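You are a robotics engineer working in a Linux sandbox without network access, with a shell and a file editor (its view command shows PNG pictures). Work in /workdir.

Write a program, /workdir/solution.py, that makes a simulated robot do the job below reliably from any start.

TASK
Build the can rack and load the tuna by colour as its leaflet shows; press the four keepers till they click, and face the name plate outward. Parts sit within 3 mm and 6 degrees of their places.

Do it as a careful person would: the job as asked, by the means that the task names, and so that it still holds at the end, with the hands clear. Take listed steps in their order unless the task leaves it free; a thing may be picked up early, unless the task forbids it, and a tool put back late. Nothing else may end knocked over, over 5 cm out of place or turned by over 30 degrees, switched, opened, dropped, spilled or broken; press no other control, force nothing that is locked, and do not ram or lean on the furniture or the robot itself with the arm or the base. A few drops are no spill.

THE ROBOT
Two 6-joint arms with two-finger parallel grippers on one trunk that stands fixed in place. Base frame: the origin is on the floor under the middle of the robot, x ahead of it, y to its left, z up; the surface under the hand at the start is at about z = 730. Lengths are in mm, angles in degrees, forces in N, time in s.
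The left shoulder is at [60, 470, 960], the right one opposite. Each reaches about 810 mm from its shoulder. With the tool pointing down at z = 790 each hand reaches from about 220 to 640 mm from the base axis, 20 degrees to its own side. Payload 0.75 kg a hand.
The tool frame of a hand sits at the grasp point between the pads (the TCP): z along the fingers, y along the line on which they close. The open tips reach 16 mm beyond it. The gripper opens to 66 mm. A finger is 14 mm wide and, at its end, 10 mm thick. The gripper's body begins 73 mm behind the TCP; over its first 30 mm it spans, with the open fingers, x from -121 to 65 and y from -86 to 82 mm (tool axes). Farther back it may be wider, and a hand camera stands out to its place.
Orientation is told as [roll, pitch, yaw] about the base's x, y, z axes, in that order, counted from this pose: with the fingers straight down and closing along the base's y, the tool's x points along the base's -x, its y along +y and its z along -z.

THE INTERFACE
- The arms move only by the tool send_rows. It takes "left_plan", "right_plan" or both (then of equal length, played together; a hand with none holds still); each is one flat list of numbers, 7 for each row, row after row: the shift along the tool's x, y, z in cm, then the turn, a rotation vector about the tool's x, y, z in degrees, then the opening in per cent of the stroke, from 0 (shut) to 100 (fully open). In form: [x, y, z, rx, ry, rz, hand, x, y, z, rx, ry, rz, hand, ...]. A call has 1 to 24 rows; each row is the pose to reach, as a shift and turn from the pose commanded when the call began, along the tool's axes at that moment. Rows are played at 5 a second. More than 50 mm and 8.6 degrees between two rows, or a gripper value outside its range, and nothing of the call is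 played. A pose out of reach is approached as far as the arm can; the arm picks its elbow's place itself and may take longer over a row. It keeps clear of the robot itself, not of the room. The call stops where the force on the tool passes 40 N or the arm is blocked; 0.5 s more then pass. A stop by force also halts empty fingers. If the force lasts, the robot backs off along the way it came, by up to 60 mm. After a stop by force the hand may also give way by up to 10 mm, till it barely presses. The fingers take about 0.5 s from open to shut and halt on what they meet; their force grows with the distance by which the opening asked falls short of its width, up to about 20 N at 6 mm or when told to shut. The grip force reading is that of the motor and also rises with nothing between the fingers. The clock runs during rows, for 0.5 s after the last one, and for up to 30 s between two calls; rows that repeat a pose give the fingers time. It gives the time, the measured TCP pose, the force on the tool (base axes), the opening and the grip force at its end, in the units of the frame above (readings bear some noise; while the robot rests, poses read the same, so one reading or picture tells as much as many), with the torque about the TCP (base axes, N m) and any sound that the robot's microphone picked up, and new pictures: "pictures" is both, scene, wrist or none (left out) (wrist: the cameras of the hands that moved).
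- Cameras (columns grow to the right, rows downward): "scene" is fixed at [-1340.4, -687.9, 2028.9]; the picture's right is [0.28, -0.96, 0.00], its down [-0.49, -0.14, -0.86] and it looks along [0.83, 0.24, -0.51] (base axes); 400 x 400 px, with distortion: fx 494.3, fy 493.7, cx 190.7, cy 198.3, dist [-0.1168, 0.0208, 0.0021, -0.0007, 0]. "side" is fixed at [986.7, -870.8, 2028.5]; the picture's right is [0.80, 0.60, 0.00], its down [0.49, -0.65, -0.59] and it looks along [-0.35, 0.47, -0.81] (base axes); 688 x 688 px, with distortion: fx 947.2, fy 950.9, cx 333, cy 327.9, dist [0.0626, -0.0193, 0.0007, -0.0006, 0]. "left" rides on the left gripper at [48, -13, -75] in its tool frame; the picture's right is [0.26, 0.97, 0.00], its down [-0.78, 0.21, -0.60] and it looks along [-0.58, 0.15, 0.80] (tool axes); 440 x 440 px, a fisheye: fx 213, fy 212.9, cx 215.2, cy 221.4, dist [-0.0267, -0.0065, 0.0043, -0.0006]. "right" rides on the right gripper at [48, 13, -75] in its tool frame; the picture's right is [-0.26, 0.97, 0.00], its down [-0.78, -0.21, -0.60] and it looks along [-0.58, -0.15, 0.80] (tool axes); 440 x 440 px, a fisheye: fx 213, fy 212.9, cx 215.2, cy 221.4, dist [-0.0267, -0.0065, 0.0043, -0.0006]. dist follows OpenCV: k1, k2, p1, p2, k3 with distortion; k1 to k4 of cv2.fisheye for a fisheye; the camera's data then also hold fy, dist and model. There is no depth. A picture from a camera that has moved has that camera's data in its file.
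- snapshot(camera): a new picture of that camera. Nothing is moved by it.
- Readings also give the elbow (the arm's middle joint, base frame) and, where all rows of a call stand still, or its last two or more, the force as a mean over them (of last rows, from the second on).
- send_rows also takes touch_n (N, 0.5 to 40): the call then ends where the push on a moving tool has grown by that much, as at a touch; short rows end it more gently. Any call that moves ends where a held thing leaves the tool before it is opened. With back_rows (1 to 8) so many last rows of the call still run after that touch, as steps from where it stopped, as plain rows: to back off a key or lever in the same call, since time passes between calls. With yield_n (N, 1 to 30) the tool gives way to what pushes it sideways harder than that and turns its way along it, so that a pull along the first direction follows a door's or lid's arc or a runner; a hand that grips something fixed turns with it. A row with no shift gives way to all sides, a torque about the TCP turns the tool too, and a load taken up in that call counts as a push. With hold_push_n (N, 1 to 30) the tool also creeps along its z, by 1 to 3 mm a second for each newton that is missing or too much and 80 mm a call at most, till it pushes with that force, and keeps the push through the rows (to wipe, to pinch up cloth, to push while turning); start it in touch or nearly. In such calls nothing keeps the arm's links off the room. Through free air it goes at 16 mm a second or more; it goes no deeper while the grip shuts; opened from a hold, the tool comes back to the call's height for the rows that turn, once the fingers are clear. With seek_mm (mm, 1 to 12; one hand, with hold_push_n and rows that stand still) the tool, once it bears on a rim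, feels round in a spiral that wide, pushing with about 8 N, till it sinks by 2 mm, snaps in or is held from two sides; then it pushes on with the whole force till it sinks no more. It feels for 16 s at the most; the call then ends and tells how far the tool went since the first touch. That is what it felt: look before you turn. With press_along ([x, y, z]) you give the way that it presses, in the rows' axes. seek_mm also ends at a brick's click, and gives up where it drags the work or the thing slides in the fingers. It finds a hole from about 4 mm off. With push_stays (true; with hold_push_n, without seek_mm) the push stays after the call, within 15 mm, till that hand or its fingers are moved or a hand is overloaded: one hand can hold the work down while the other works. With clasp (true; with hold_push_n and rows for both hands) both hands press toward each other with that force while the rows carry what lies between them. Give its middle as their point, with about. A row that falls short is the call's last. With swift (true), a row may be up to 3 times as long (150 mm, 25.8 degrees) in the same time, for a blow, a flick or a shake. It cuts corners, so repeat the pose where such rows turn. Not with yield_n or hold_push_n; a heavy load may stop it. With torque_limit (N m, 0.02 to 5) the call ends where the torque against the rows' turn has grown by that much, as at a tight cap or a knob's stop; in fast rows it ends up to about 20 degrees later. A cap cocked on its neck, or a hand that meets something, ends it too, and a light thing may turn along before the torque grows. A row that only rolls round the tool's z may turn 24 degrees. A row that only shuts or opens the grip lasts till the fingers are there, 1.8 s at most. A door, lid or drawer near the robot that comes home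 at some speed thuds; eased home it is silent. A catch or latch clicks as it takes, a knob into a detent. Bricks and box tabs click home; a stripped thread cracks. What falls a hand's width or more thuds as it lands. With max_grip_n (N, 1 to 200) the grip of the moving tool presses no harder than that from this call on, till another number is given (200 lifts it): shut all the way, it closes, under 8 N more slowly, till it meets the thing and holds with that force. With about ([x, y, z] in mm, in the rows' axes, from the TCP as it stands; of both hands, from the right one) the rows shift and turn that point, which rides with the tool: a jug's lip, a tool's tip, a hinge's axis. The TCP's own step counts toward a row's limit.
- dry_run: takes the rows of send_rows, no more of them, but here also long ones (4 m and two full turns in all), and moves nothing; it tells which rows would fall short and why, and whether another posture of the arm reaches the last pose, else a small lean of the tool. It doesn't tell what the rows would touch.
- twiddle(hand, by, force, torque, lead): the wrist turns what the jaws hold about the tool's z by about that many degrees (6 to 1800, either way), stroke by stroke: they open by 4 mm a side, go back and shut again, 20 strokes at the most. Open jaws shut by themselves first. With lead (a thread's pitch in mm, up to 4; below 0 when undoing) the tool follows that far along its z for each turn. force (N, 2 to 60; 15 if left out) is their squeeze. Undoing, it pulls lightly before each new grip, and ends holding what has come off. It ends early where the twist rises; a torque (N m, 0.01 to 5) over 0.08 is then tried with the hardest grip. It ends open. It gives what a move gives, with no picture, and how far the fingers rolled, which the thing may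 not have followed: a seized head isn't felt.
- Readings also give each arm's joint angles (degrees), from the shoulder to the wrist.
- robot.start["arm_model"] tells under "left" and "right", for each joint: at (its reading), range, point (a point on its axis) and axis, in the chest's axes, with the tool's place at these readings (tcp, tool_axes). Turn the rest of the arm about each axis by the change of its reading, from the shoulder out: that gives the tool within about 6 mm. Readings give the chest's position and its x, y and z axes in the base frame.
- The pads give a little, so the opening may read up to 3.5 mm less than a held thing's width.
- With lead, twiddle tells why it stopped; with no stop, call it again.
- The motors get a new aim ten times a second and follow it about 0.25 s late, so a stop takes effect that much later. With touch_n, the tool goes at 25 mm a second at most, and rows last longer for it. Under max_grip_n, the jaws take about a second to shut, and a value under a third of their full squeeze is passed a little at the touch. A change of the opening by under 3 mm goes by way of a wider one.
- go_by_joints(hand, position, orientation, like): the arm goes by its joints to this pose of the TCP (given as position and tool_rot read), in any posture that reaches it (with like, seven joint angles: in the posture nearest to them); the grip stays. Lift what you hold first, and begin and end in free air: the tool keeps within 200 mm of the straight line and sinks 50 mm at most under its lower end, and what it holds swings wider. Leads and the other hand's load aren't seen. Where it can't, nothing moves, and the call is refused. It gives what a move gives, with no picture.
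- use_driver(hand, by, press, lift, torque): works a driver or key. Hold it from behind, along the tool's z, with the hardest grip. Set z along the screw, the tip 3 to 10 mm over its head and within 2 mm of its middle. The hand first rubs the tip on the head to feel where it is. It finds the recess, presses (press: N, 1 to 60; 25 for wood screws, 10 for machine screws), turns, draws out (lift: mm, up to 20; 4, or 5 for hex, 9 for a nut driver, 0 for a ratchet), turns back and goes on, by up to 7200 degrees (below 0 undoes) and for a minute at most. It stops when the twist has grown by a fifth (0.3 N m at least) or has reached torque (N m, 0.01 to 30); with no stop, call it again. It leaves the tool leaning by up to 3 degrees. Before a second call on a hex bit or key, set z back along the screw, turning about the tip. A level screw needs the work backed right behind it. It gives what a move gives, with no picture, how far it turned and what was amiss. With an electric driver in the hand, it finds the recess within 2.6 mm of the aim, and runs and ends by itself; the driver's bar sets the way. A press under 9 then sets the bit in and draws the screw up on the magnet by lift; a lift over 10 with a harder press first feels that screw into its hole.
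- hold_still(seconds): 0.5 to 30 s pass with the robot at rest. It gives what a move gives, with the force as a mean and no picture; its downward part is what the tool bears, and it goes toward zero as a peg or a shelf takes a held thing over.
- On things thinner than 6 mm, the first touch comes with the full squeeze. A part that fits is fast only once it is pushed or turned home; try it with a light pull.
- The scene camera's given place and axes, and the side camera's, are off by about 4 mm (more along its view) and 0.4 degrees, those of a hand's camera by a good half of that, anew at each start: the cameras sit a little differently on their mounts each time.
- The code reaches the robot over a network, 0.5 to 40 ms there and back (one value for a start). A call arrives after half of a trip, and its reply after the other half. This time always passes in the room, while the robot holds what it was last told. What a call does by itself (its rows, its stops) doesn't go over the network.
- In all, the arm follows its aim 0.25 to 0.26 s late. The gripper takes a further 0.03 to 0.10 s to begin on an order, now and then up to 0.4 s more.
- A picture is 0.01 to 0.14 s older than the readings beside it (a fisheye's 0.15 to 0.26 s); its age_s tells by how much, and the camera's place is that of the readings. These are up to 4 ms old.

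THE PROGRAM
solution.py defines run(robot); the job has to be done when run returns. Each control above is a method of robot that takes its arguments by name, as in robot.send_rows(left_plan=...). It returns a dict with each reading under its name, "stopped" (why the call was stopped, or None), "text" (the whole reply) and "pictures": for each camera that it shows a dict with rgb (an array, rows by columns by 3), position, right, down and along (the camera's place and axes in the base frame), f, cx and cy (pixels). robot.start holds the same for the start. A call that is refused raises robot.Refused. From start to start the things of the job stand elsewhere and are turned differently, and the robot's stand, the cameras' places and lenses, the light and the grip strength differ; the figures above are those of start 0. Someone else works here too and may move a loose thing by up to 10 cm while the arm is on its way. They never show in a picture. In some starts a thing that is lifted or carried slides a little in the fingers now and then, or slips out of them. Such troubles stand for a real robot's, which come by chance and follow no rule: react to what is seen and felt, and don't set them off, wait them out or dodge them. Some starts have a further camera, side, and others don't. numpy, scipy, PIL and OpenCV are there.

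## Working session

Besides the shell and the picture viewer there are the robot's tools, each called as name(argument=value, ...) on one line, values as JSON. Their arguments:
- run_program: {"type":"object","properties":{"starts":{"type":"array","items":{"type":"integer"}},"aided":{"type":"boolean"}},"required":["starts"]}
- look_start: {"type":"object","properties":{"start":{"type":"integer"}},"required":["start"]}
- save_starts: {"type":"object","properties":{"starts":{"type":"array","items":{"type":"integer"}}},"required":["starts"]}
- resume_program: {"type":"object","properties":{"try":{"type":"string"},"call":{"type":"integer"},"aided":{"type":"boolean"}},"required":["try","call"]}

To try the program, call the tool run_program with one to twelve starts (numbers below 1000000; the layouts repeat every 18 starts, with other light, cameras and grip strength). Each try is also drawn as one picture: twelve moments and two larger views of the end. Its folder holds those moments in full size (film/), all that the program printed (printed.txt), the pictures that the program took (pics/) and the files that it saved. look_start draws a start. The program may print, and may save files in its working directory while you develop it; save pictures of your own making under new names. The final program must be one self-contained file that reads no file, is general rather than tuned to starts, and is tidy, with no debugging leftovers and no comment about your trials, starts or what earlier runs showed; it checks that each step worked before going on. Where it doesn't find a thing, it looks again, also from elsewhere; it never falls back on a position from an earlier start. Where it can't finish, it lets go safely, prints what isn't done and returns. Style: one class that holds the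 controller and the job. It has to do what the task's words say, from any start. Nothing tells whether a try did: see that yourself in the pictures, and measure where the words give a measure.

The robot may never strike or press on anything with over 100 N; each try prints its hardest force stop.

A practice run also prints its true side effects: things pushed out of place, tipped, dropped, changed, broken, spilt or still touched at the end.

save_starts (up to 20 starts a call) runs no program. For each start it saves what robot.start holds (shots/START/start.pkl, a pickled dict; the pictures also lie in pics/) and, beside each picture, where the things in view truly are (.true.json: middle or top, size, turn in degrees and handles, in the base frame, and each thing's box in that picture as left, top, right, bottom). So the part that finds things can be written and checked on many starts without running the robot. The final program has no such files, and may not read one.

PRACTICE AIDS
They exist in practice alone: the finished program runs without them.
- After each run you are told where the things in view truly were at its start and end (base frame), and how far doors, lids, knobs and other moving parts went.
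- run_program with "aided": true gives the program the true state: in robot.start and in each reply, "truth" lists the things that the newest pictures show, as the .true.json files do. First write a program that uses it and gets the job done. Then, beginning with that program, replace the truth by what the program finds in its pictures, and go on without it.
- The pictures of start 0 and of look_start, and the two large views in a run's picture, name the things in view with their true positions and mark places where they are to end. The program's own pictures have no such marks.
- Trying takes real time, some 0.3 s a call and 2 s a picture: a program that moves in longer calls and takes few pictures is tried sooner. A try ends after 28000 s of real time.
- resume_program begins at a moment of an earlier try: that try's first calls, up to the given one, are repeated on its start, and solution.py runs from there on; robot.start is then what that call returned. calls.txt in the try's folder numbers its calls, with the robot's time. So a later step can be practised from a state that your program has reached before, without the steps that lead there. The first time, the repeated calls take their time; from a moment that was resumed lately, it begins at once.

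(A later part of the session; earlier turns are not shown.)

```bash
cd /workdir; cat src/j1_belief.py src/j3_find.py
```

```text
# ---------------------------------------------------------------- the job

JOINT_ERROR = (0.7, 0.7, 0.9, 2.0, 1.5, 1.3)  # one sigma of what the joints' readings hide
WOBBLE = np.repeat([0.7, 0.18], 3)  # of what is left at the tool, which changes with the posture
FIT_ERROR = np.repeat([0.2, 0.15], 3)
PASS = 3.5  # the least that it costs to pass a part from hand to hand
SLACKS = ((0.4, 0.6), (3, 6), (7, 20))
TOUR = [((-110, 0), 35, 0), ((-60, -280), 10, 0), ((-120, -430), 15, 0), ((100, -420), 15, 0), ((100, -210), 15, 0),
        ((100, 270), 15, 0), ((-80, 280), 10, 0)]  # spots of the mat, with the tilt and heading of the look
SPOTS = [(x, y) for y in (0, -240, -460, 240, 440) for x in (-100, 100)] + [(260, -290), (260, -470)]
ROUND = [(spot, tilt, heading) for tilt, heading in ((25, -40), (10, 0), (30, 40)) for spot in SPOTS]


class Job:
    """Keeps one Kalman filter of the arms' hidden errors and the parts' poses, drives the arms, builds the rack.

    Arms and parts are bodies: each has a pose `local` to its `parent` and a `slot` in the covariance.
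    """

    def __init__(self, robot):
        self.robot = robot
        self.random = np.random.default_rng(0)
        self.cov = np.zeros((0, 0))
        kinds = plinth_kind(), side_kind(), rod_kind(), can_kind(), keeper_kind(), plate_kind()
        self.kinds = {kind.name: kind for kind in kinds}
        self.parts = []
        self.fixtures = [Record(shape=furniture(), parent=None, local=np.eye(4))]
        self.plinth = self.mat = None
        self.unexplored = np.zeros((0, 4))  # balls beside the mat, in its frame, where no picture has shown free space
        self.places = leaflet()
        self.clicks = 0
        self.arms = [self.take_arm(name) for name in ('left', 'right')]

    # ------------------------------------------------------------ what is believed

    def allot(self, sigma):
        n = len(self.cov)
        self.cov = np.pad(self.cov, (0, 6))
        self.cov[n:, n:] = np.diag(np.square(sigma))
        return slice(n, n + 6)

    def take_arm(self, name):
        start = self.robot.start
        arm = new_arm(start, name)
        vars(arm).update(
            slot=self.allot(WOBBLE), local=np.eye(4), joint_slot=self.allot(JOINT_ERROR), offsets=np.zeros(6),
            q=angles(arm, tool_pose(start, name)), readings=start[name + '_joint angles'],
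            way=np.zeros(6), trim=np.zeros(6), aim=None, in_step=False,
            side=1 if name == 'left' else -1, grip=OPEN, width=start[name + '_width'], load=None,
            mount=stated_mount(start, name), balance=np.ones(3, np.float32))
        self.calibrate(arm, start['pictures'][name])
        return arm

    def calibrate(self, arm, picture):
        """Correct the camera's place on the hand by where it sees the open fingers."""
        at = inv(arm.mount)
        root = spread(np.eye(4), (2.5, 2.5, 3.5), 0.2, at[:3, 3])
        fit = fit_shape(new_view(picture), finger_outline(arm.width, arm.side), at, root @ root.T)
        if fit.share > 0.75:
            arm.mount = inv(fit.at)

    def hand_at(self, arm, q):
        """Where the tool truly is when the joints read q."""
        return chain(arm, q + arm.offsets)[0] @ arm.local

    def joints(self, arm, tool):
        return angles(arm, tool @ inv(arm.local)) - arm.offsets

    def where(self, body):
        if body is None:
            return np.eye(4)
        return self.hand_at(body, body.q) if body in self.arms else self.where(body.parent) @ body.local

    def sway(self, body, point):
        """The step of the body at this point for each unit of the filter's state."""
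        if body is None:
            return np.zeros((6, len(self.cov)))
        at = self.where(body)
        steps = self.sway(None if body in self.arms else body.parent, point)
        steps[:, body.slot] = spread(at, 1, 1, point)
        if body in self.arms:
            steps[:, body.joint_slot] = spread(pose(at[:3, 3]), 1, 1, point) @ jacobian(body, body.q + body.offsets)
        return steps

    def believe(self, part, parent, at, shift, angle, frame=None):
        """Begin anew with a part: it is at `at`, give or take so much along and about the frame's axes."""
        local = inv(self.where(parent)) @ at
        part.parent, part.local = parent, pose(local[:3, 3], turn(turn_vector(local)))
        self.cov[part.slot] = self.cov[:, part.slot] = 0
        self.loosen(part, shift, angle, frame)

    def loosen(self, part, shift, angle, frame=None):
        root = spread(np.eye(4) if frame is None else inv(self.where(part)) @ frame, shift, angle, np.zeros(3))
        self.cov[part.slot, part.slot] += root @ root.T

    def add_part(self, kind, at, shift, angle):
        part = Record(slot=self.allot(np.zeros(6)), kind=kind, shape=kind.tracked, colour=None, place=None, share=0.0,
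                      misses=0, failures=0, tried=[], inspected=False, lost=False, handled=False, home=None)
        self.believe(part, None, at, shift, angle, pose(at[:3, 3]))
        self.parts.append(part)
        return part

    def things(self, *skipped):
        """Shape and pose of all that is known to stand or lie about."""
        return [(body.shape, self.where(body)) for body in self.fixtures + self.parts
                if body not in skipped and body.parent not in self.arms]

    def picture(self, arm):
        reply = self.robot.snapshot(camera=arm.name)
        self.listen(reply)
        view = new_view(reply['pictures'][arm.name])
        hide_fingers(view, arm.mount, arm.width)
        if self.mat:
            spots = apply(inv(self.camera(arm)) @ self.where(self.mat), self.mat.kind.spots)
            rows, cols = cells(view, project(view, spots))
            rgb = view.rgb[rows, cols][view.free[rows, cols] & ~hidden(spots, self.screens(arm, self.mat))] + 1
            if len(rgb) > 40:
                greener = rgb[np.argsort(rgb[:, 1] / rgb[:, 0])][int(0.5 * len(rgb)):int(0.85 * len(rgb))]
                arm.balance = MAT_RGB / np.median(greener, axis=0)
        view.arm, view.rgb = arm, view.rgb * arm.balance
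        if self.mat:
            self.unexplored = self.unexplored[~bare(view, apply(inv(self.camera(arm)), self.clutter()[:-1, :3]))]
        return view

    def clutter(self):
        """Balls where other people's things may stand."""
        return np.vstack([moved(self.where(self.mat), self.unexplored), np.zeros(4)])

    def camera(self, arm):
        return self.where(arm) @ arm.mount

    def screens(self, arm, part):
        """What may hide the part from this arm's camera, in the camera's frame."""
        other, back = self.other(arm), inv(self.camera(arm))
        things = self.things(part) + [(hand_shape(round(other.width)), self.where(other))]
        things += [(hand.load.shape, self.where(hand.load)) for hand in self.arms if hand.load not in (None, part)]
        return [(shape, back @ at) for shape, at in things]

    def other(self, arm):
        return self.arms[arm is self.arms[0]]

    def match(self, view, part):
        """Fit the part where it is expected."""
        camera, at = self.camera(view.arm), self.where(part)
        slope = np.kron(np.eye(2), camera[:3, :3].T) @ (self.sway(part, at[:3, 3]) - self.sway(view.arm, at[:3, 3]))
        expected, at = slope @ self.cov @ slope.T + np.diag(FIT_ERROR ** 2), inv(camera) @ at
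        fit = fit_shape(view, part.shape, at, expected, self.screens(view.arm, part))
        vars(fit).update(step=gap(fit.at, at), slope=slope, expected=expected, state=self.cov)
        if part.kind.grasps and np.linalg.norm(fit.step[:3]) > 15 and self.taken(part.kind, camera @ fit.at, part):
            fit.merit = 0.0
        return fit

    def observe(self, view, part, slacks=((0, 0),)):
        """Find the part and learn from that. None: it is out of view; False: it isn't there.

        While its fit is poor, the next of the slacks (mm, degrees) is tried by which it may have slid.
        """
        before, fits = self.cov, []
        for shift, angle in slacks:
            self.cov = before.copy()
            if part.parent in self.arms:
                grip = self.where(part.parent) @ pose(PAD)
                self.loosen(part, np.multiply(shift, (1, 0.2, 1)), np.multiply(angle, (0.2, 1, 0.2)), grip)
            else:
                self.loosen(part, np.multiply(shift, (1, 1, 0.5)), np.multiply(angle, (0.3, 0.3, 0.4)),
                            pose(self.where(part)[:3, 3]))
            fits.append(self.match(view, part))
            fits[-1].merit -= 0.07 * (len(fits) - 1) + (fits[-1].seen < part.kind.least)
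            if fits[0].seen < part.kind.least or fits[-1].merit > part.kind.sure + 0.1:
                break
        fit = max(fits, key=lambda fit: fit.merit)
        if fit.merit < part.kind.match:
            self.cov = fits[0].state
            return None if fits[0].seen < part.kind.least else False
        gain = fit.state @ fit.slope.T @ np.linalg.inv(fit.expected)
        step, cov = gain @ fit.step, fit.state - gain @ (fit.expected - fit.cov) @ gain.T
        self.cov, part.share = (cov + cov.T) / 2, fit.share
        for body in self.arms + self.parts:
            body.local = body.local @ pose(step[body.slot][:3], turn(step[body.slot][3:]))
        for arm in self.arms:
            arm.offsets = arm.offsets + step[arm.joint_slot]
        return True

    # ------------------------------------------------------------ finding the parts

    def viewpoint(self, arm, target, distance, sight):
        """Cost and tool pose for a look at the target, as nearly along `sight` as the arm allows."""
        options = []
        for tilt, heading, roll in itertools.product(range(0, 61, 10), range(-80, 81, 20), range(-180, 180, 30)):
            axes = turn(Z * heading) @ turn(-Y * tilt) @ DOWN
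            off = np.degrees(np.arccos(min(1, axes[:, 2] @ sight)))
            if off < 45 and (tilt or not heading):
                eye = pose(target - distance * axes[:, 2], axes @ turn(Z * roll) @ turn(Y * 12))
                tool = eye @ pose(-arm.mount[:3, 3])
                q = self.joints(arm, tool)
                options.append((off + 10 * strain(q) + 0.06 * np.abs(q - arm.q).max(), q, tool))
        things, clutter, other = self.things(), self.clutter(), self.other(arm)
        if other.load:
            clutter = np.vstack([clutter, self.laden_balls(other, other.q) + (0, 0, 0, 45)])
        for cost, q, tool in sorted(options, key=lambda option: option[0]):
            if cost < np.inf and room(balls := self.balls(arm, q, OPEN), things) > 25 and apart(balls, clutter) > 15:
                return cost, tool
        return np.inf, None

    def look_at(self, target, distance, tilt=20, heading=0, arms=None):
        """A view of the target by the empty hand that gets there best, or None."""
        sight = turn(Z * heading) @ turn(-Y * tilt) @ -Z
        options = [(*self.viewpoint(arm, target, distance, sight), arm) for arm in arms or self.arms if not arm.load]
        for cost, tool, arm in sorted(options, key=lambda option: option[0] - 0.02 * option[2].side * target[1]):
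            arm.grip = OPEN
            if tool is not None and self.travel(arm, tool, not self.other(arm).load):
                return self.picture(arm)
        return None

    def floor(self, places, anywhere=True):
        """The height of the ground at these places; nan where no part is looked for, on the mat or anywhere near it."""
        if self.mat is None:
            return np.full(len(places), TABLE + MAT)
        places = np.column_stack([places[:, :2], np.full(len(places), TABLE)])
        on_mat = apply(inv(self.where(self.mat)), places)[:, :2]
        x, y = (np.abs(on_mat) - self.mat.shape.corners[-1, :2]).T
        behind = np.where((on_mat[:, 1] > LEAFLET[0]) & (on_mat[:, 1] < LEAFLET[1]), 70, 210)
        beside = anywhere & (x < np.where(on_mat[:, 0] < 0, 30, behind)) & (y < 190)
        heights = np.where(np.maximum(x, y) < 0, TABLE + MAT, np.where(beside, TABLE, np.nan))
        if self.plinth in self.parts:
            inside = np.abs(apply(inv(self.where(self.plinth)), places)[:, :2]) < self.plinth.shape.corners[-1, :2]
            heights[inside.all(axis=1)] += 20 if anywhere else np.nan
        return heights

    def taken(self, kind, at, itself=None):
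        """Whether a part there would lie inside one that is known."""
        others = [part for part in self.parts if part not in (self.mat, itself) and not part.lost]
        things, middle = [(part.shape, self.where(part)) for part in others], apply(at, kind.shape.middle)
        things += [(stand.shape, self.where(stand)) for stand in self.fixtures
                   if stand.parent in others and stand.parent.kind is not kind]
        twins = [apply(self.where(part), kind.shape.middle) for part in others if part.kind is kind]
        return (room(moved(at, kind.balls), things) < -5 or room(np.array([[*middle, 0]]), things) < 1
                or any(np.linalg.norm(twin - middle) < 20 for twin in twins))

    def candidates(self, view, kind, way, doubt):
        """Fits, best first, of parts of this kind that the view shows 'standing', 'lying' any way or 'tumbled'."""
        camera, screens, fits = self.camera(view.arm), self.screens(view.arm, None), []
        root = np.kron(np.eye(2), camera[:3, :3].T) * np.r_[4, 4, doubt[0], doubt[1], doubt[1], 150 / kind.shape.radius]
        if kind.shape.look == 'dark':
            view = masked(view, [(self.mat.kind.rim, inv(camera) @ self.where(self.mat))])
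        known = [part for part in self.parts if part.kind.grasps and not part.lost]
        unknown = masked(view, [(part.shape, inv(camera) @ self.where(part)) for part in known])
        floor, tumbled = functools.partial(self.floor, anywhere=way != 'standing'), way == 'tumbled'
        for rest in {'standing': kind.rests[:1], 'lying': kind.rests, 'tumbled': kind.rests[bool(kind.stand):]}[way]:
            roughs = sweep(unknown, kind.shape, rest, camera, floor, 2 * kind.count + 8, tumbled)
            for rough in (rough @ twin for rough in roughs for twin in kind.twins):
                at = inv(camera) @ rough
                if self.taken(kind, rough) or in_view(view, kind.shape, at, screens) < 0.55:
                    continue
                stand = [(kind.stand, at)] if kind.stand and rest is kind.rests[0] else []
                fit = fit_shape(view, kind.shape, at, root @ root.T, screens + stand)
                if (fit.seen < kind.least or fit.paint < kind.paint or fit.weakest < 0.3
                        or (kind.name == 'rod' and not fit.whole)):
                    continue
                fit.colour = label_colour(view, kind, fit.at, screens + stand) if kind.colours else None
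                fit.at, fit.stands = camera @ fit.at, bool(stand)
                if not tumbled:
                    turned = turn(Z * yaw_of(fit.at[:3, :3] @ rough[:3, :3].T))
                    fit.at = pose((*fit.at[:2, 3], rough[2, 3]), turned @ rough[:3, :3])
                needed = kind.sure + 0.07 * tumbled + 0.2 * (fit.colour == 'white')
                if fit.merit > needed and (fit.colour or not kind.colours):
                    fits.append(fit)
        return sorted(fits, key=lambda fit: -fit.merit - 0.3 * fit.weakest)

    def discover(self, view, kind, way):
        """Add the parts of this kind that the view shows and that are not known yet."""
        found, doubt = [], (10, 7) if way == 'tumbled' else kind.doubt
        for fit in self.candidates(view, kind, 'lying' if way == 'standing' and not kind.stand else way, doubt):
            if not self.taken(kind, fit.at) and len(found) < kind.count:
                part = self.add_part(kind, fit.at, (8, 8, doubt[0]), (doubt[1], doubt[1], 4))
                part.colour = fit.colour
                if fit.stands:
                    self.fixtures.append(Record(shape=kind.stand, parent=part, local=np.eye(4)))
                if self.observe(view, part):
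                    found.append(part)
                else:
                    self.forget(part)
        return found + self.discover(view, kind, way) if found and self.lacking([kind.name]) else found

    def forget(self, part):
        self.parts = [other for other in self.parts if other is not part]
        self.fixtures = [fixture for fixture in self.fixtures if fixture.parent is not part]

    def recognise(self, view):
        """Learn from all known things in the view; a loose part that is missed twice running is forgotten."""
        for part in list(self.parts):
            seen = self.observe(view, part) if part.parent not in self.arms else None
            at = inv(self.camera(view.arm)) @ self.where(part)
            plain = (seen is False and np.linalg.norm(at[:3, 3]) < 340
                     and in_view(view, part.shape, at, self.screens(view.arm, part)) > 0.8)
            part.misses = 0 if seen else part.misses + plain
            loose = not (part.place or part.lost or part.parent in self.arms or part in (self.plinth, self.mat))
            if loose and part.misses >= 2:
                self.forget(part)

    def find_plinth(self, near):
        """Look for the plinth round this place; what stands on it goes with it. The view that shows it, or None."""
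        kind, known = self.kinds['plinth'], self.parts
        for x, y in ((0, 0), (-60, 0), (60, 0), (0, -120), (0, 120), (0, -240), (0, 240), (-120, 0)):
            view = self.look_at(np.array([near[0] + x, near[1] + y, TABLE + MAT]), 300, 10)
            self.parts = [part for part in known if not self.plinth or self.plinth not in (part, part.parent)]
            fits = self.candidates(view, kind, 'lying', (10, 3)) if view else []
            self.parts = known
            if fits:
                self.plinth = self.plinth or self.add_part(kind, fits[0].at, 0, 0)
                self.believe(self.plinth, None, fits[0].at, (15, 15, 0.5), (0.15, 0.15, 4), pose(fits[0].at[:3, 3]))
                if self.observe(view, self.plinth):
                    return view
        return None

    def lay_mat(self, view):
        """The mat lies across the table, somewhere under the plinth."""
        under = pose((*self.where(self.plinth)[:2, 3], TABLE + MAT))
        self.mat = self.add_part(mat_kind(), under, (35, 20, 0.5), (0.1, 0.1, 1.5))
        self.fixtures.append(Record(shape=surroundings(), parent=self.mat, local=np.eye(4)))
        self.observe(view, self.mat)
        spots = np.mgrid[-200:300:20, -600:-200:20, 23:124:20, 14:15].reshape(4, -1).T
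        self.unexplored = spots[(spots[:, 0] > 190) | (spots[:, 1] < -430)]

    def lacking(self, names):
        return [self.kinds[name] for name in names
                if sum(part.kind.name == name for part in self.parts) < self.kinds[name].count]

    def look_over(self, spot, tilt, heading, kinds, way):
        """Look at a spot of the mat for parts of these kinds."""
        view = self.look_at(apply(self.where(self.mat), (*spot, 0)), 280, tilt, heading)
        if view:
            self.recognise(view)
            for kind in kinds:
                self.discover(view, kind, way)

    def inspect(self, part):
        """Find a loose part anew from close by, however it lies now; failing that, look round its place."""
        kind, target = part.kind, apply(self.where(part), part.shape.middle)
        looks = [(110 + 1.4 * kind.shape.radius, 30, 0), (280, 10, 0)]
        looks += [(280, 30, -50), (280, 30, 50), (380, 10, 0)] * part.lost

        def away(new):
            return np.linalg.norm(apply(self.where(new), kind.shape.middle) - target)

        self.leave_stand(part)
        for number, (distance, tilt, heading) in enumerate(looks):
            view = self.look_at(target, distance, tilt, heading)
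            if view:
                self.forget(part)
                self.recognise(view)
                found = self.discover(view, kind, 'lying')
                if not found and part.lost and part.handled and number < 4:
                    found = self.discover(view, kind, 'tumbled')
                new = min((new for new in found if kind.name != 'can' or new.colour == part.colour),
                          key=away, default=None)
                if new and (part.lost or away(new) < 25):
                    vars(new).update(tried=part.tried, handled=part.handled, inspected=not (part.lost and number),
                                     failures=part.failures + (number and not part.lost))
                    return
        self.forget(part)

    def leave_stand(self, part):
        for fixture in self.fixtures:
            if fixture.parent is part:
                fixture.parent, fixture.local = self.mat, inv(self.where(self.mat)) @ self.where(part)

    def check(self, arm, part, *marks):
        """Take a picture and learn from it, first where the marks are. Whether the part was seen."""
        view = self.picture(arm)
        for mark in marks:
            self.loosen(mark, (0.15, 0.15, 0), 0.1 if mark.place else (0, 0, 0.03))
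            mark.misses = (mark.misses + 1) * (self.observe(view, mark) is False)
        return self.observe(view, part, SLACKS)
```

```bash
cd /workdir; cat src/j5_skills.py src/j6_job.py
```

```text
    # ------------------------------------------------------------ handling the parts

    def goal(self, place):
        """Where a place is; one that rests on another goes with that one's part."""
        if place.base and place.base.part:
            return self.where(place.base.part) @ inv(place.base.local) @ place.local
        return self.where(self.plinth) @ place.local

    def grab(self, part, step):
        """Bring the hand to the part, correcting by sight, and shut it. Whether it holds the part."""
        arm, grasp, first, giver = step.arm, step.grasp, self.where(part), part.parent
        offered = giver in self.arms

        def tool(back):
            return unrolled(part.kind, self.where(part), first) @ step.tool @ pose(-back * Z)

        def sighted(needed):
            seen = self.check(arm, part)
            return part.parent is giver and (offered or (seen if needed else seen is not False))

        near = next(back for back in range(4, 200, 4)
                    if room(moved(tool(back), hand_balls(0)[:66]), [(part.shape, first)]) > 5)
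        arm.grip = min(grasp.width + step.play, OPEN)
        if self.travel(arm, tool(max(45, near + 10)), not offered):
            stages = [near] * (near < 32) + [0]
            if (all(sighted(True) and self.settle(arm, tool(back), step.play / 5) for back in stages)
                    and sighted(False) and self.settle(arm, tool(0), min(step.play / 4, 2.5), True)):
                if grasp.dip and not offered:
                    self.drive(arm, [self.joints(arm, tool(-grasp.dip))], [0 * Z])
                at = unrolled(part.kind, self.where(part), first) @ step.symmetry
                self.set_grip(arm, 0)
                if abs(arm.width + 0.7 - grasp.width) < min(3.5, 0.6 * grasp.width):
                    self.take_up(arm, part, grasp, at)
                    return True
                self.set_grip(arm, max(arm.width, grasp.width) + step.play)
            self.back_off(arm, 45)
        part.tried.append((arm.name, grasp.number))
        return False

    def take_up(self, arm, part, grasp, at):
        """From now on the part, which was at `at` before the fingers shut, rides with this hand."""
        hand = self.where(arm)
        self.leave_stand(part)
        held = hand @ squared(inv(hand) @ at, grasp.tool)
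        self.believe(part, arm, held, (1.5, 0.4, 1.5), (1, 2, 1), hand @ pose(PAD))
        arm.load, part.width, part.handled, part.lost, part.refused = part, grasp.width, True, False, 0

    def back_off(self, arm, distance):
        """Draw the hand back along its fingers, or as far as the arm allows."""
        return any(self.glide(arm, self.where(arm) @ pose(-share * distance * Z), 15) for share in (1, 0.7, 0.4))

    def holds(self, arm, *marks, onlooker=None):
        """Whether the hand still holds its part; a picture tells how, and so does one by an onlooking hand."""
        for eye in (arm, onlooker):
            if eye and arm.load:
                self.check(eye, arm.load, *marks)
        return arm.load is not None

    def look_on(self, arm, place):
        """A hand sees its plate only edge on. Bring the other one to see its face; that hand, or None."""
        other = self.other(arm)
        view = self.look_at(apply(self.goal(place), 30 * Z), 220, 45, -20 * other.side, [other])
        if view:
            self.observe(view, self.plinth)
            self.observe(view, arm.load, SLACKS)
        return view and other

    def lose(self, arm):
        """The hand's part has slipped out; it is to be looked for below."""
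        part, arm.load = arm.load, None
        below = pose((*apply(self.where(part), part.shape.middle)[:2], TABLE + MAT), yaw=yaw_of(self.where(part)))
        self.believe(part, None, below @ part.kind.rests[-1], 20, 20)
        part.lost, part.tried = True, []

    def pick(self, step):
        arm, part = step.arm, step.part
        if self.grab(part, step):
            part.home = inv(self.where(self.mat)) @ self.where(part)
            self.glide(arm, shifted(self.where(arm), part.kind.lift * Z), 8)
            self.holds(arm)
        else:
            part.lost, part.failures = True, part.failures + 1

    def hand_over(self, part, step):
        """Pass the part to the other hand in the air."""
        giver, taker, width = part.parent, step.arm, part.width
        offer = step.at @ inv(part.local)
        if apart(self.laden_balls(giver, self.joints(giver, offer)), self.laden_balls(taker, taker.q)) < 60:
            self.park(taker)
        if self.travel(giver, offer, False) and self.holds(giver) and self.grab(part, step):
            giver.load = None
            self.set_grip(giver, width + 12)
            self.separate(giver, taker, part)
            self.park(giver)
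            self.holds(taker)
        elif giver.load:
            part.failures += 0.5
            self.park(taker)

    def separate(self, giver, taker, part):
        """Draw the open hand back, veering if the hands' cameras would meet; failing that, move the other one."""
        hand, other = self.where(giver), self.balls(taker, taker.q, taker.width)

        def crowding(shift):
            balls = np.vstack([moved(shifted(hand, share * shift), hand_balls(round(giver.width)))
                               for share in (0.25, 0.5, 0.75, 1)])
            return -min(apart(balls, other), 10) - 3 * room(balls, [(part.shape, self.where(part))], 2)

        shifts = sorted((hand[:3, :3] @ (aside, 0, -60) for aside in (0, -20, 20, -40, 40, -60, 60)), key=crowding)
        moves = [(arm, sign * shift) for arm, sign in ((giver, 1), (taker, -1)) for shift in shifts[:2]]
        return any(self.glide(arm, shifted(self.where(arm), shift), 15) for arm, shift in moves)

    def put(self, part, place, step):
        """Carry the part over its place, line it up by sight and seat it. Whether it sits."""
        arm, kind, first, onlooker = part.parent, part.kind, part.local, None
        grip = apply(step.tool, PAD) @ unit(kind.ends)
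        marks = [self.plinth] + [other.part for other in self.places if other.part and other.name in ('side', 'rod')]

        def tool(by):
            return self.goal(place) @ by @ step.tool @ first @ inv(unrolled(kind, part.local, first))

        def lined_up(by):
            for _ in range(3):
                if not (self.glide(arm, tool(by)) and self.holds(arm, *marks, onlooker=onlooker)):
                    return False
                if np.linalg.norm(apply(self.where(arm), PAD) - apply(tool(by), PAD)) < 2.5:
                    break
            return True

        def hovering():
            hover = tool(pose(kind.lift * Z))
            if place.name == 'side':
                hover = self.peek(arm, place, hover)
            return self.travel(arm, hover) and self.holds(arm, *marks)

        if not hovering() or (self.plinth.misses and not (self.check_plinth(arm) and hovering())):
            return False
        ways, drift = [seating(kind, attempt, -1 if grip < -45 else 1, step.drop) for attempt in range(8)], 0.0
        ways = [way for way in ways if all(strain(self.joints(arm, tool(by)), 4.0) < np.inf for by in way)]
        for attempt, (*way, home) in enumerate(ways[:4]):
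            if place.name == 'plate' and not onlooker and (attempt or part.refused or abs(grip) > 45):
                onlooker = self.look_on(arm, place)
            if not lined_up(way[0]):
                break
            clicks = self.clicks
            self.seat(arm, [tool(by) for by in (*way, shifted(home, -drift * Y))], kind.push)
            for push in (16, 28) if place.name == 'keeper' else ():
                if arm.load and self.clicks == clicks and self.height(part, place) < 7.5:
                    self.seat(arm, [tool(home)], push)
            if not self.holds(arm, *marks, onlooker=onlooker):
                break
            aside = kind.rolls * footing(kind, inv(self.goal(place)) @ self.where(part))[1]
            drift += 0.6 * np.clip(aside, -3, 3)
            sunk = self.height(part, place) < min(3 + step.drop + 1.5 * attempt, 8)
            centred = abs(aside) < 1.1 + 0.25 * attempt
            if self.clicks > clicks or (sunk and centred and place.name != 'keeper'):
                place.unlatched = False
                self.let_go(arm, step.play, 5.0 * (place.name == 'keeper'))
                return True
        if arm.load:
            self.glide(arm, shifted(self.where(arm), (kind.entry + 10) * Z), 8)
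        return False

    def peek(self, arm, place, hover):
        """Straight over its groove a side hides the plinth's edge. A tool pose nearby that leaves it in view."""
        outward = np.sign(place.local[1, 3]) * self.where(self.plinth)[:3, 1]
        eye = (apply(hover, arm.mount[:3, 3]) - self.goal(place)[:3, 3]) @ outward
        peeks = (shifted(hover, by * outward) for by in (np.clip(12 - eye, 0, 30), -45))
        return next((tool for tool in peeks if self.roomy(arm, tool)), hover)

    def check_plinth(self, arm):
        """Clear the view and see whether the plinth is where it was; if not, look for it."""
        self.park(arm)
        middle = self.where(self.plinth)[:3, 3]
        view = self.look_at(middle, 280, 10)
        there = view and self.observe(view, self.plinth) and self.plinth.share > 0.55
        return there or self.find_plinth(middle) is not None

    def seat(self, arm, tools, push):
        """Go slowly through the tool poses and end by pushing down with this force."""
        stops = [stop for a, b in zip([self.where(arm), *tools], tools) for stop in between(a, b, 1.5, 1.0)]
        ramp = np.linspace(0, 1, int(push / 3) + 3)[1:]
        pushes = np.outer(np.r_[np.zeros(len(stops)), ramp], -push * Z)
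        return self.drive(arm, [self.joints(arm, stop) for stop in stops + stops[-1:] * len(ramp)], pushes)

    def offset(self, part, place):
        return misfit(part.kind, inv(self.goal(place)) @ self.where(part))

    def height(self, part, place):
        """How far the part's highest end stands above where it belongs."""
        return apply(inv(self.goal(place)) @ self.where(part), np.outer((1, -1), part.kind.ends))[:, 2].max()

    def let_go(self, arm, play, push=0.0):
        """Ease the hand's push to this force, open it and draw it back."""
        part, arm.load = arm.load, None
        self.drive(arm, [arm.q], [-push * Z])
        self.believe(part, self.plinth, self.where(part), 1.5, 1.5)
        self.set_grip(arm, part.width + min(play, 12))
        self.back_off(arm, 55)

    def set_down(self, part):
        """Put a held part back where it was, or else on a free spot of the mat."""
        arm, kind, things, mat = part.parent, part.kind, self.things(), self.where(self.mat)
        rests = [*kind.rests[::-1], pose(axes=self.where(part)[:3, :3])]
        rests = [shifted(rest, -apply(rest, kind.shape.corners)[:, 2].min() * Z) for rest in rests]
        here = self.where(part)[:3, 3]
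        spots = sorted(self.mat.kind.spots[::3], key=lambda spot: np.linalg.norm(apply(mat, spot) - here))
        ats = (mat @ pose(spot, yaw=yaw) @ rest for spot in spots for yaw in range(0, 360, 45) for rest in rests)
        clear = (at for at in ats if room(moved(shifted(at, 20 * Z), kind.balls), things) > 19)
        for at in itertools.islice(itertools.chain([mat @ part.home], clear), 400):
            for step in self.stations(arm, part, at, [self.as_held(part)], kind.taking, 3.0):
                way = [at @ by for by in seating(kind, 0)] if at[2, 2] > 0.99 else [at]
                if (self.travel(arm, shifted(at, (kind.lift + 5) * Z) @ step.tool)
                        and self.seat(arm, [stop @ step.tool for stop in way], 1.0)):
                    self.let_go(arm, step.play)
                    self.believe(part, None, self.where(part), 3, 3)
                if not arm.load:
                    return

    def sits(self, part, place, leeway=0.0):
        shift, angle = self.offset(part, place)
        along = 1.9 + leeway if place.name == 'can' else 2.8
        return (np.abs(shift) < (3.5, along, 3.5)).all() and np.linalg.norm(angle) < 5

    def judge(self, arm, part, place):
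        """Count the place as filled if the part is seen to sit in it, or was heard to latch."""
        latched = place.name == 'keeper'
        seen = self.check(arm, part, self.plinth)
        for tilt, heading in ((25, 0), (25, 45), (25, -45)):
            if latched or (seen and self.sits(part, place)):
                break
            view = self.look_at(self.goal(place)[:3, 3], 230, tilt, heading)
            if view:
                self.observe(view, self.plinth)
                seen = self.observe(view, part, SLACKS)
        if latched:
            self.believe(part, self.plinth, self.goal(place), 0.7, 1.0)
        if latched or (seen and self.sits(part, place)):
            part.place, place.part = place, part
        else:
            part.place, place.part, part.lost, part.failures = None, None, not seen, part.failures + 1

    def press(self, place):
        """Push a keeper home with the shut fingertips; one that is home already stays silent."""
        part = place.part
        steps = [step for arm in self.arms
                 for step in self.stations(arm, part, self.goal(place), part.kind.presses, skews(), 3.0)]
        for step in sorted(steps, key=lambda step: step.cost)[:3]:
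            arm, clicks = step.arm, self.clicks
            arm.grip = 0

            def tool(height):
                return self.goal(place) @ pose(height * Z) @ step.tool

            if self.travel(arm, tool(40)):
                self.check(arm, place.base.part, self.plinth, part)
                pressed = self.settle(arm, tool(7), 1.5) and self.seat(arm, [tool(0)], 18)
                borne = np.linalg.norm(self.where(arm)[:3, 3] - tool(0)[:3, 3]) < 9
                self.back_off(arm, 45)
                if self.clicks > clicks or (pressed and borne):
                    place.unlatched = False
                    return

    # ------------------------------------------------------------ the job

    def survey(self):
        """Find the plinth, the mat and the parts on and beside it."""
        view = self.find_plinth((530, -30))
        if view is None:
            return False
        self.lay_mat(view)
        standing = ['rod', 'side', 'plate', 'can']
        for number, look in enumerate(TOUR + ROUND[:10]):
            if number < len(TOUR) or self.lacking(standing):
                self.look_over(*look, self.lacking(standing) + [self.kinds['keeper']], 'standing')
        return True

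    def loose(self, place):
        """The parts that could fill the place; if one of them is in a hand, only that."""
        parts = [part for part in self.parts if part.kind.name == place.name and place.colour in (None, part.colour)]
        held = [part for part in parts if part.parent in self.arms]
        return held or [part for part in parts if not part.place and part.failures < 9]

    def fetch(self, place, parts):
        """Pick up the part that gets to the place best, or first take a closer look at one."""
        lost, astray = [part for part in parts if part.lost], [part for part in parts if part.handled]
        steps = None if lost else astray and self.plan(astray, place) or self.plan(parts, place)
        if steps is None:
            part = min(lost or parts, key=lambda part: part.failures)
            part.failures += 3 * (not lost)
            self.inspect(part)
        elif place.name == 'keeper' and not steps[0].part.inspected:
            self.inspect(steps[0].part)
        else:
            self.pick(steps[0])

    def deliver(self, place, part):
        """Take a held part one stage nearer to its place; where that keeps failing, it is set down for a new start."""
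        arm, failures, steps = part.parent, part.failures, self.plan([part], place)
        if steps and len(steps) > 2:
            self.hand_over(part, steps[1])
        elif steps and self.put(part, place, steps[1]):
            self.judge(arm, part, place)
        else:
            part.failures, part.refused = part.failures + 1, part.refused + 1
        if arm.load and (steps is None or part.failures // 4 > failures // 4):
            self.set_down(part)

    def fill(self, place):
        """Bring a fitting part to the place, stage by stage, from however things stand."""
        looks = ((look, way) for tour in (TOUR, ROUND) for way in ('lying', 'tumbled') for look in tour)
        for _ in range(30):
            while not (place.part or self.loose(place)) and (search := next(looks, None)):
                self.look_over(*search[0], [self.kinds[place.name]], search[1])
            parts = self.loose(place)
            if place.part or not parts:
                break
            if parts[0].parent in self.arms:
                self.deliver(place, parts[0])
            else:
                self.fetch(place, parts)
        if all(other.part for other in self.places if other.name == place.name):
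            for phantom in [part for part in self.parts if part.kind.name == place.name and not part.place]:
                self.forget(phantom)
        for keeper in self.places:
            if keeper.part and keeper.unlatched:
                self.press(keeper)
        return place.part is not None

    def review(self):
        """Look at the rack from both sides; a part that is seen amiss and never in its place is judged anew."""
        verdicts = {place.number: [] for place in self.places}
        for y in (-60, 60):
            view = self.look_at(apply(self.where(self.plinth), (-20, y, 60)), 260, 25)
            for place in self.places if view and self.observe(view, self.plinth) else ():
                if place.name in ('can', 'plate'):
                    seen = self.observe(view, place.part, SLACKS)
                    verdicts[place.number] += [] if seen is None else [seen and self.sits(place.part, place, 0.2)]
        for place in self.places:
            if verdicts[place.number] and not any(verdicts[place.number]):
                self.judge(view.arm, place.part, place)
        return all(place.part for place in self.places)

    def work(self):
        if self.survey():
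            for _ in range(3):
                if not all(self.fill(place) for place in self.places) or self.review():
                    break

    def finish(self):
        """Empty the hands, take them away and tell what is not done."""
        for arm in self.arms:
            if arm.load:
                self.set_down(arm.load)
            self.park(arm)
        undone = [f"{place.colour or ''} {place.name} at {place.local[:2, 3].round().tolist()}".strip()
                  for place in self.places if place.unlatched or not place.part]
        print('Not done: ' + ', '.join(undone) if undone else 'The rack is built and loaded.')


def run(robot):
    job = Job(robot)
    try:
        job.work()
    except robot.Refused as refusal:
        print('A call was refused:', refusal)
    finally:
        job.finish()
```

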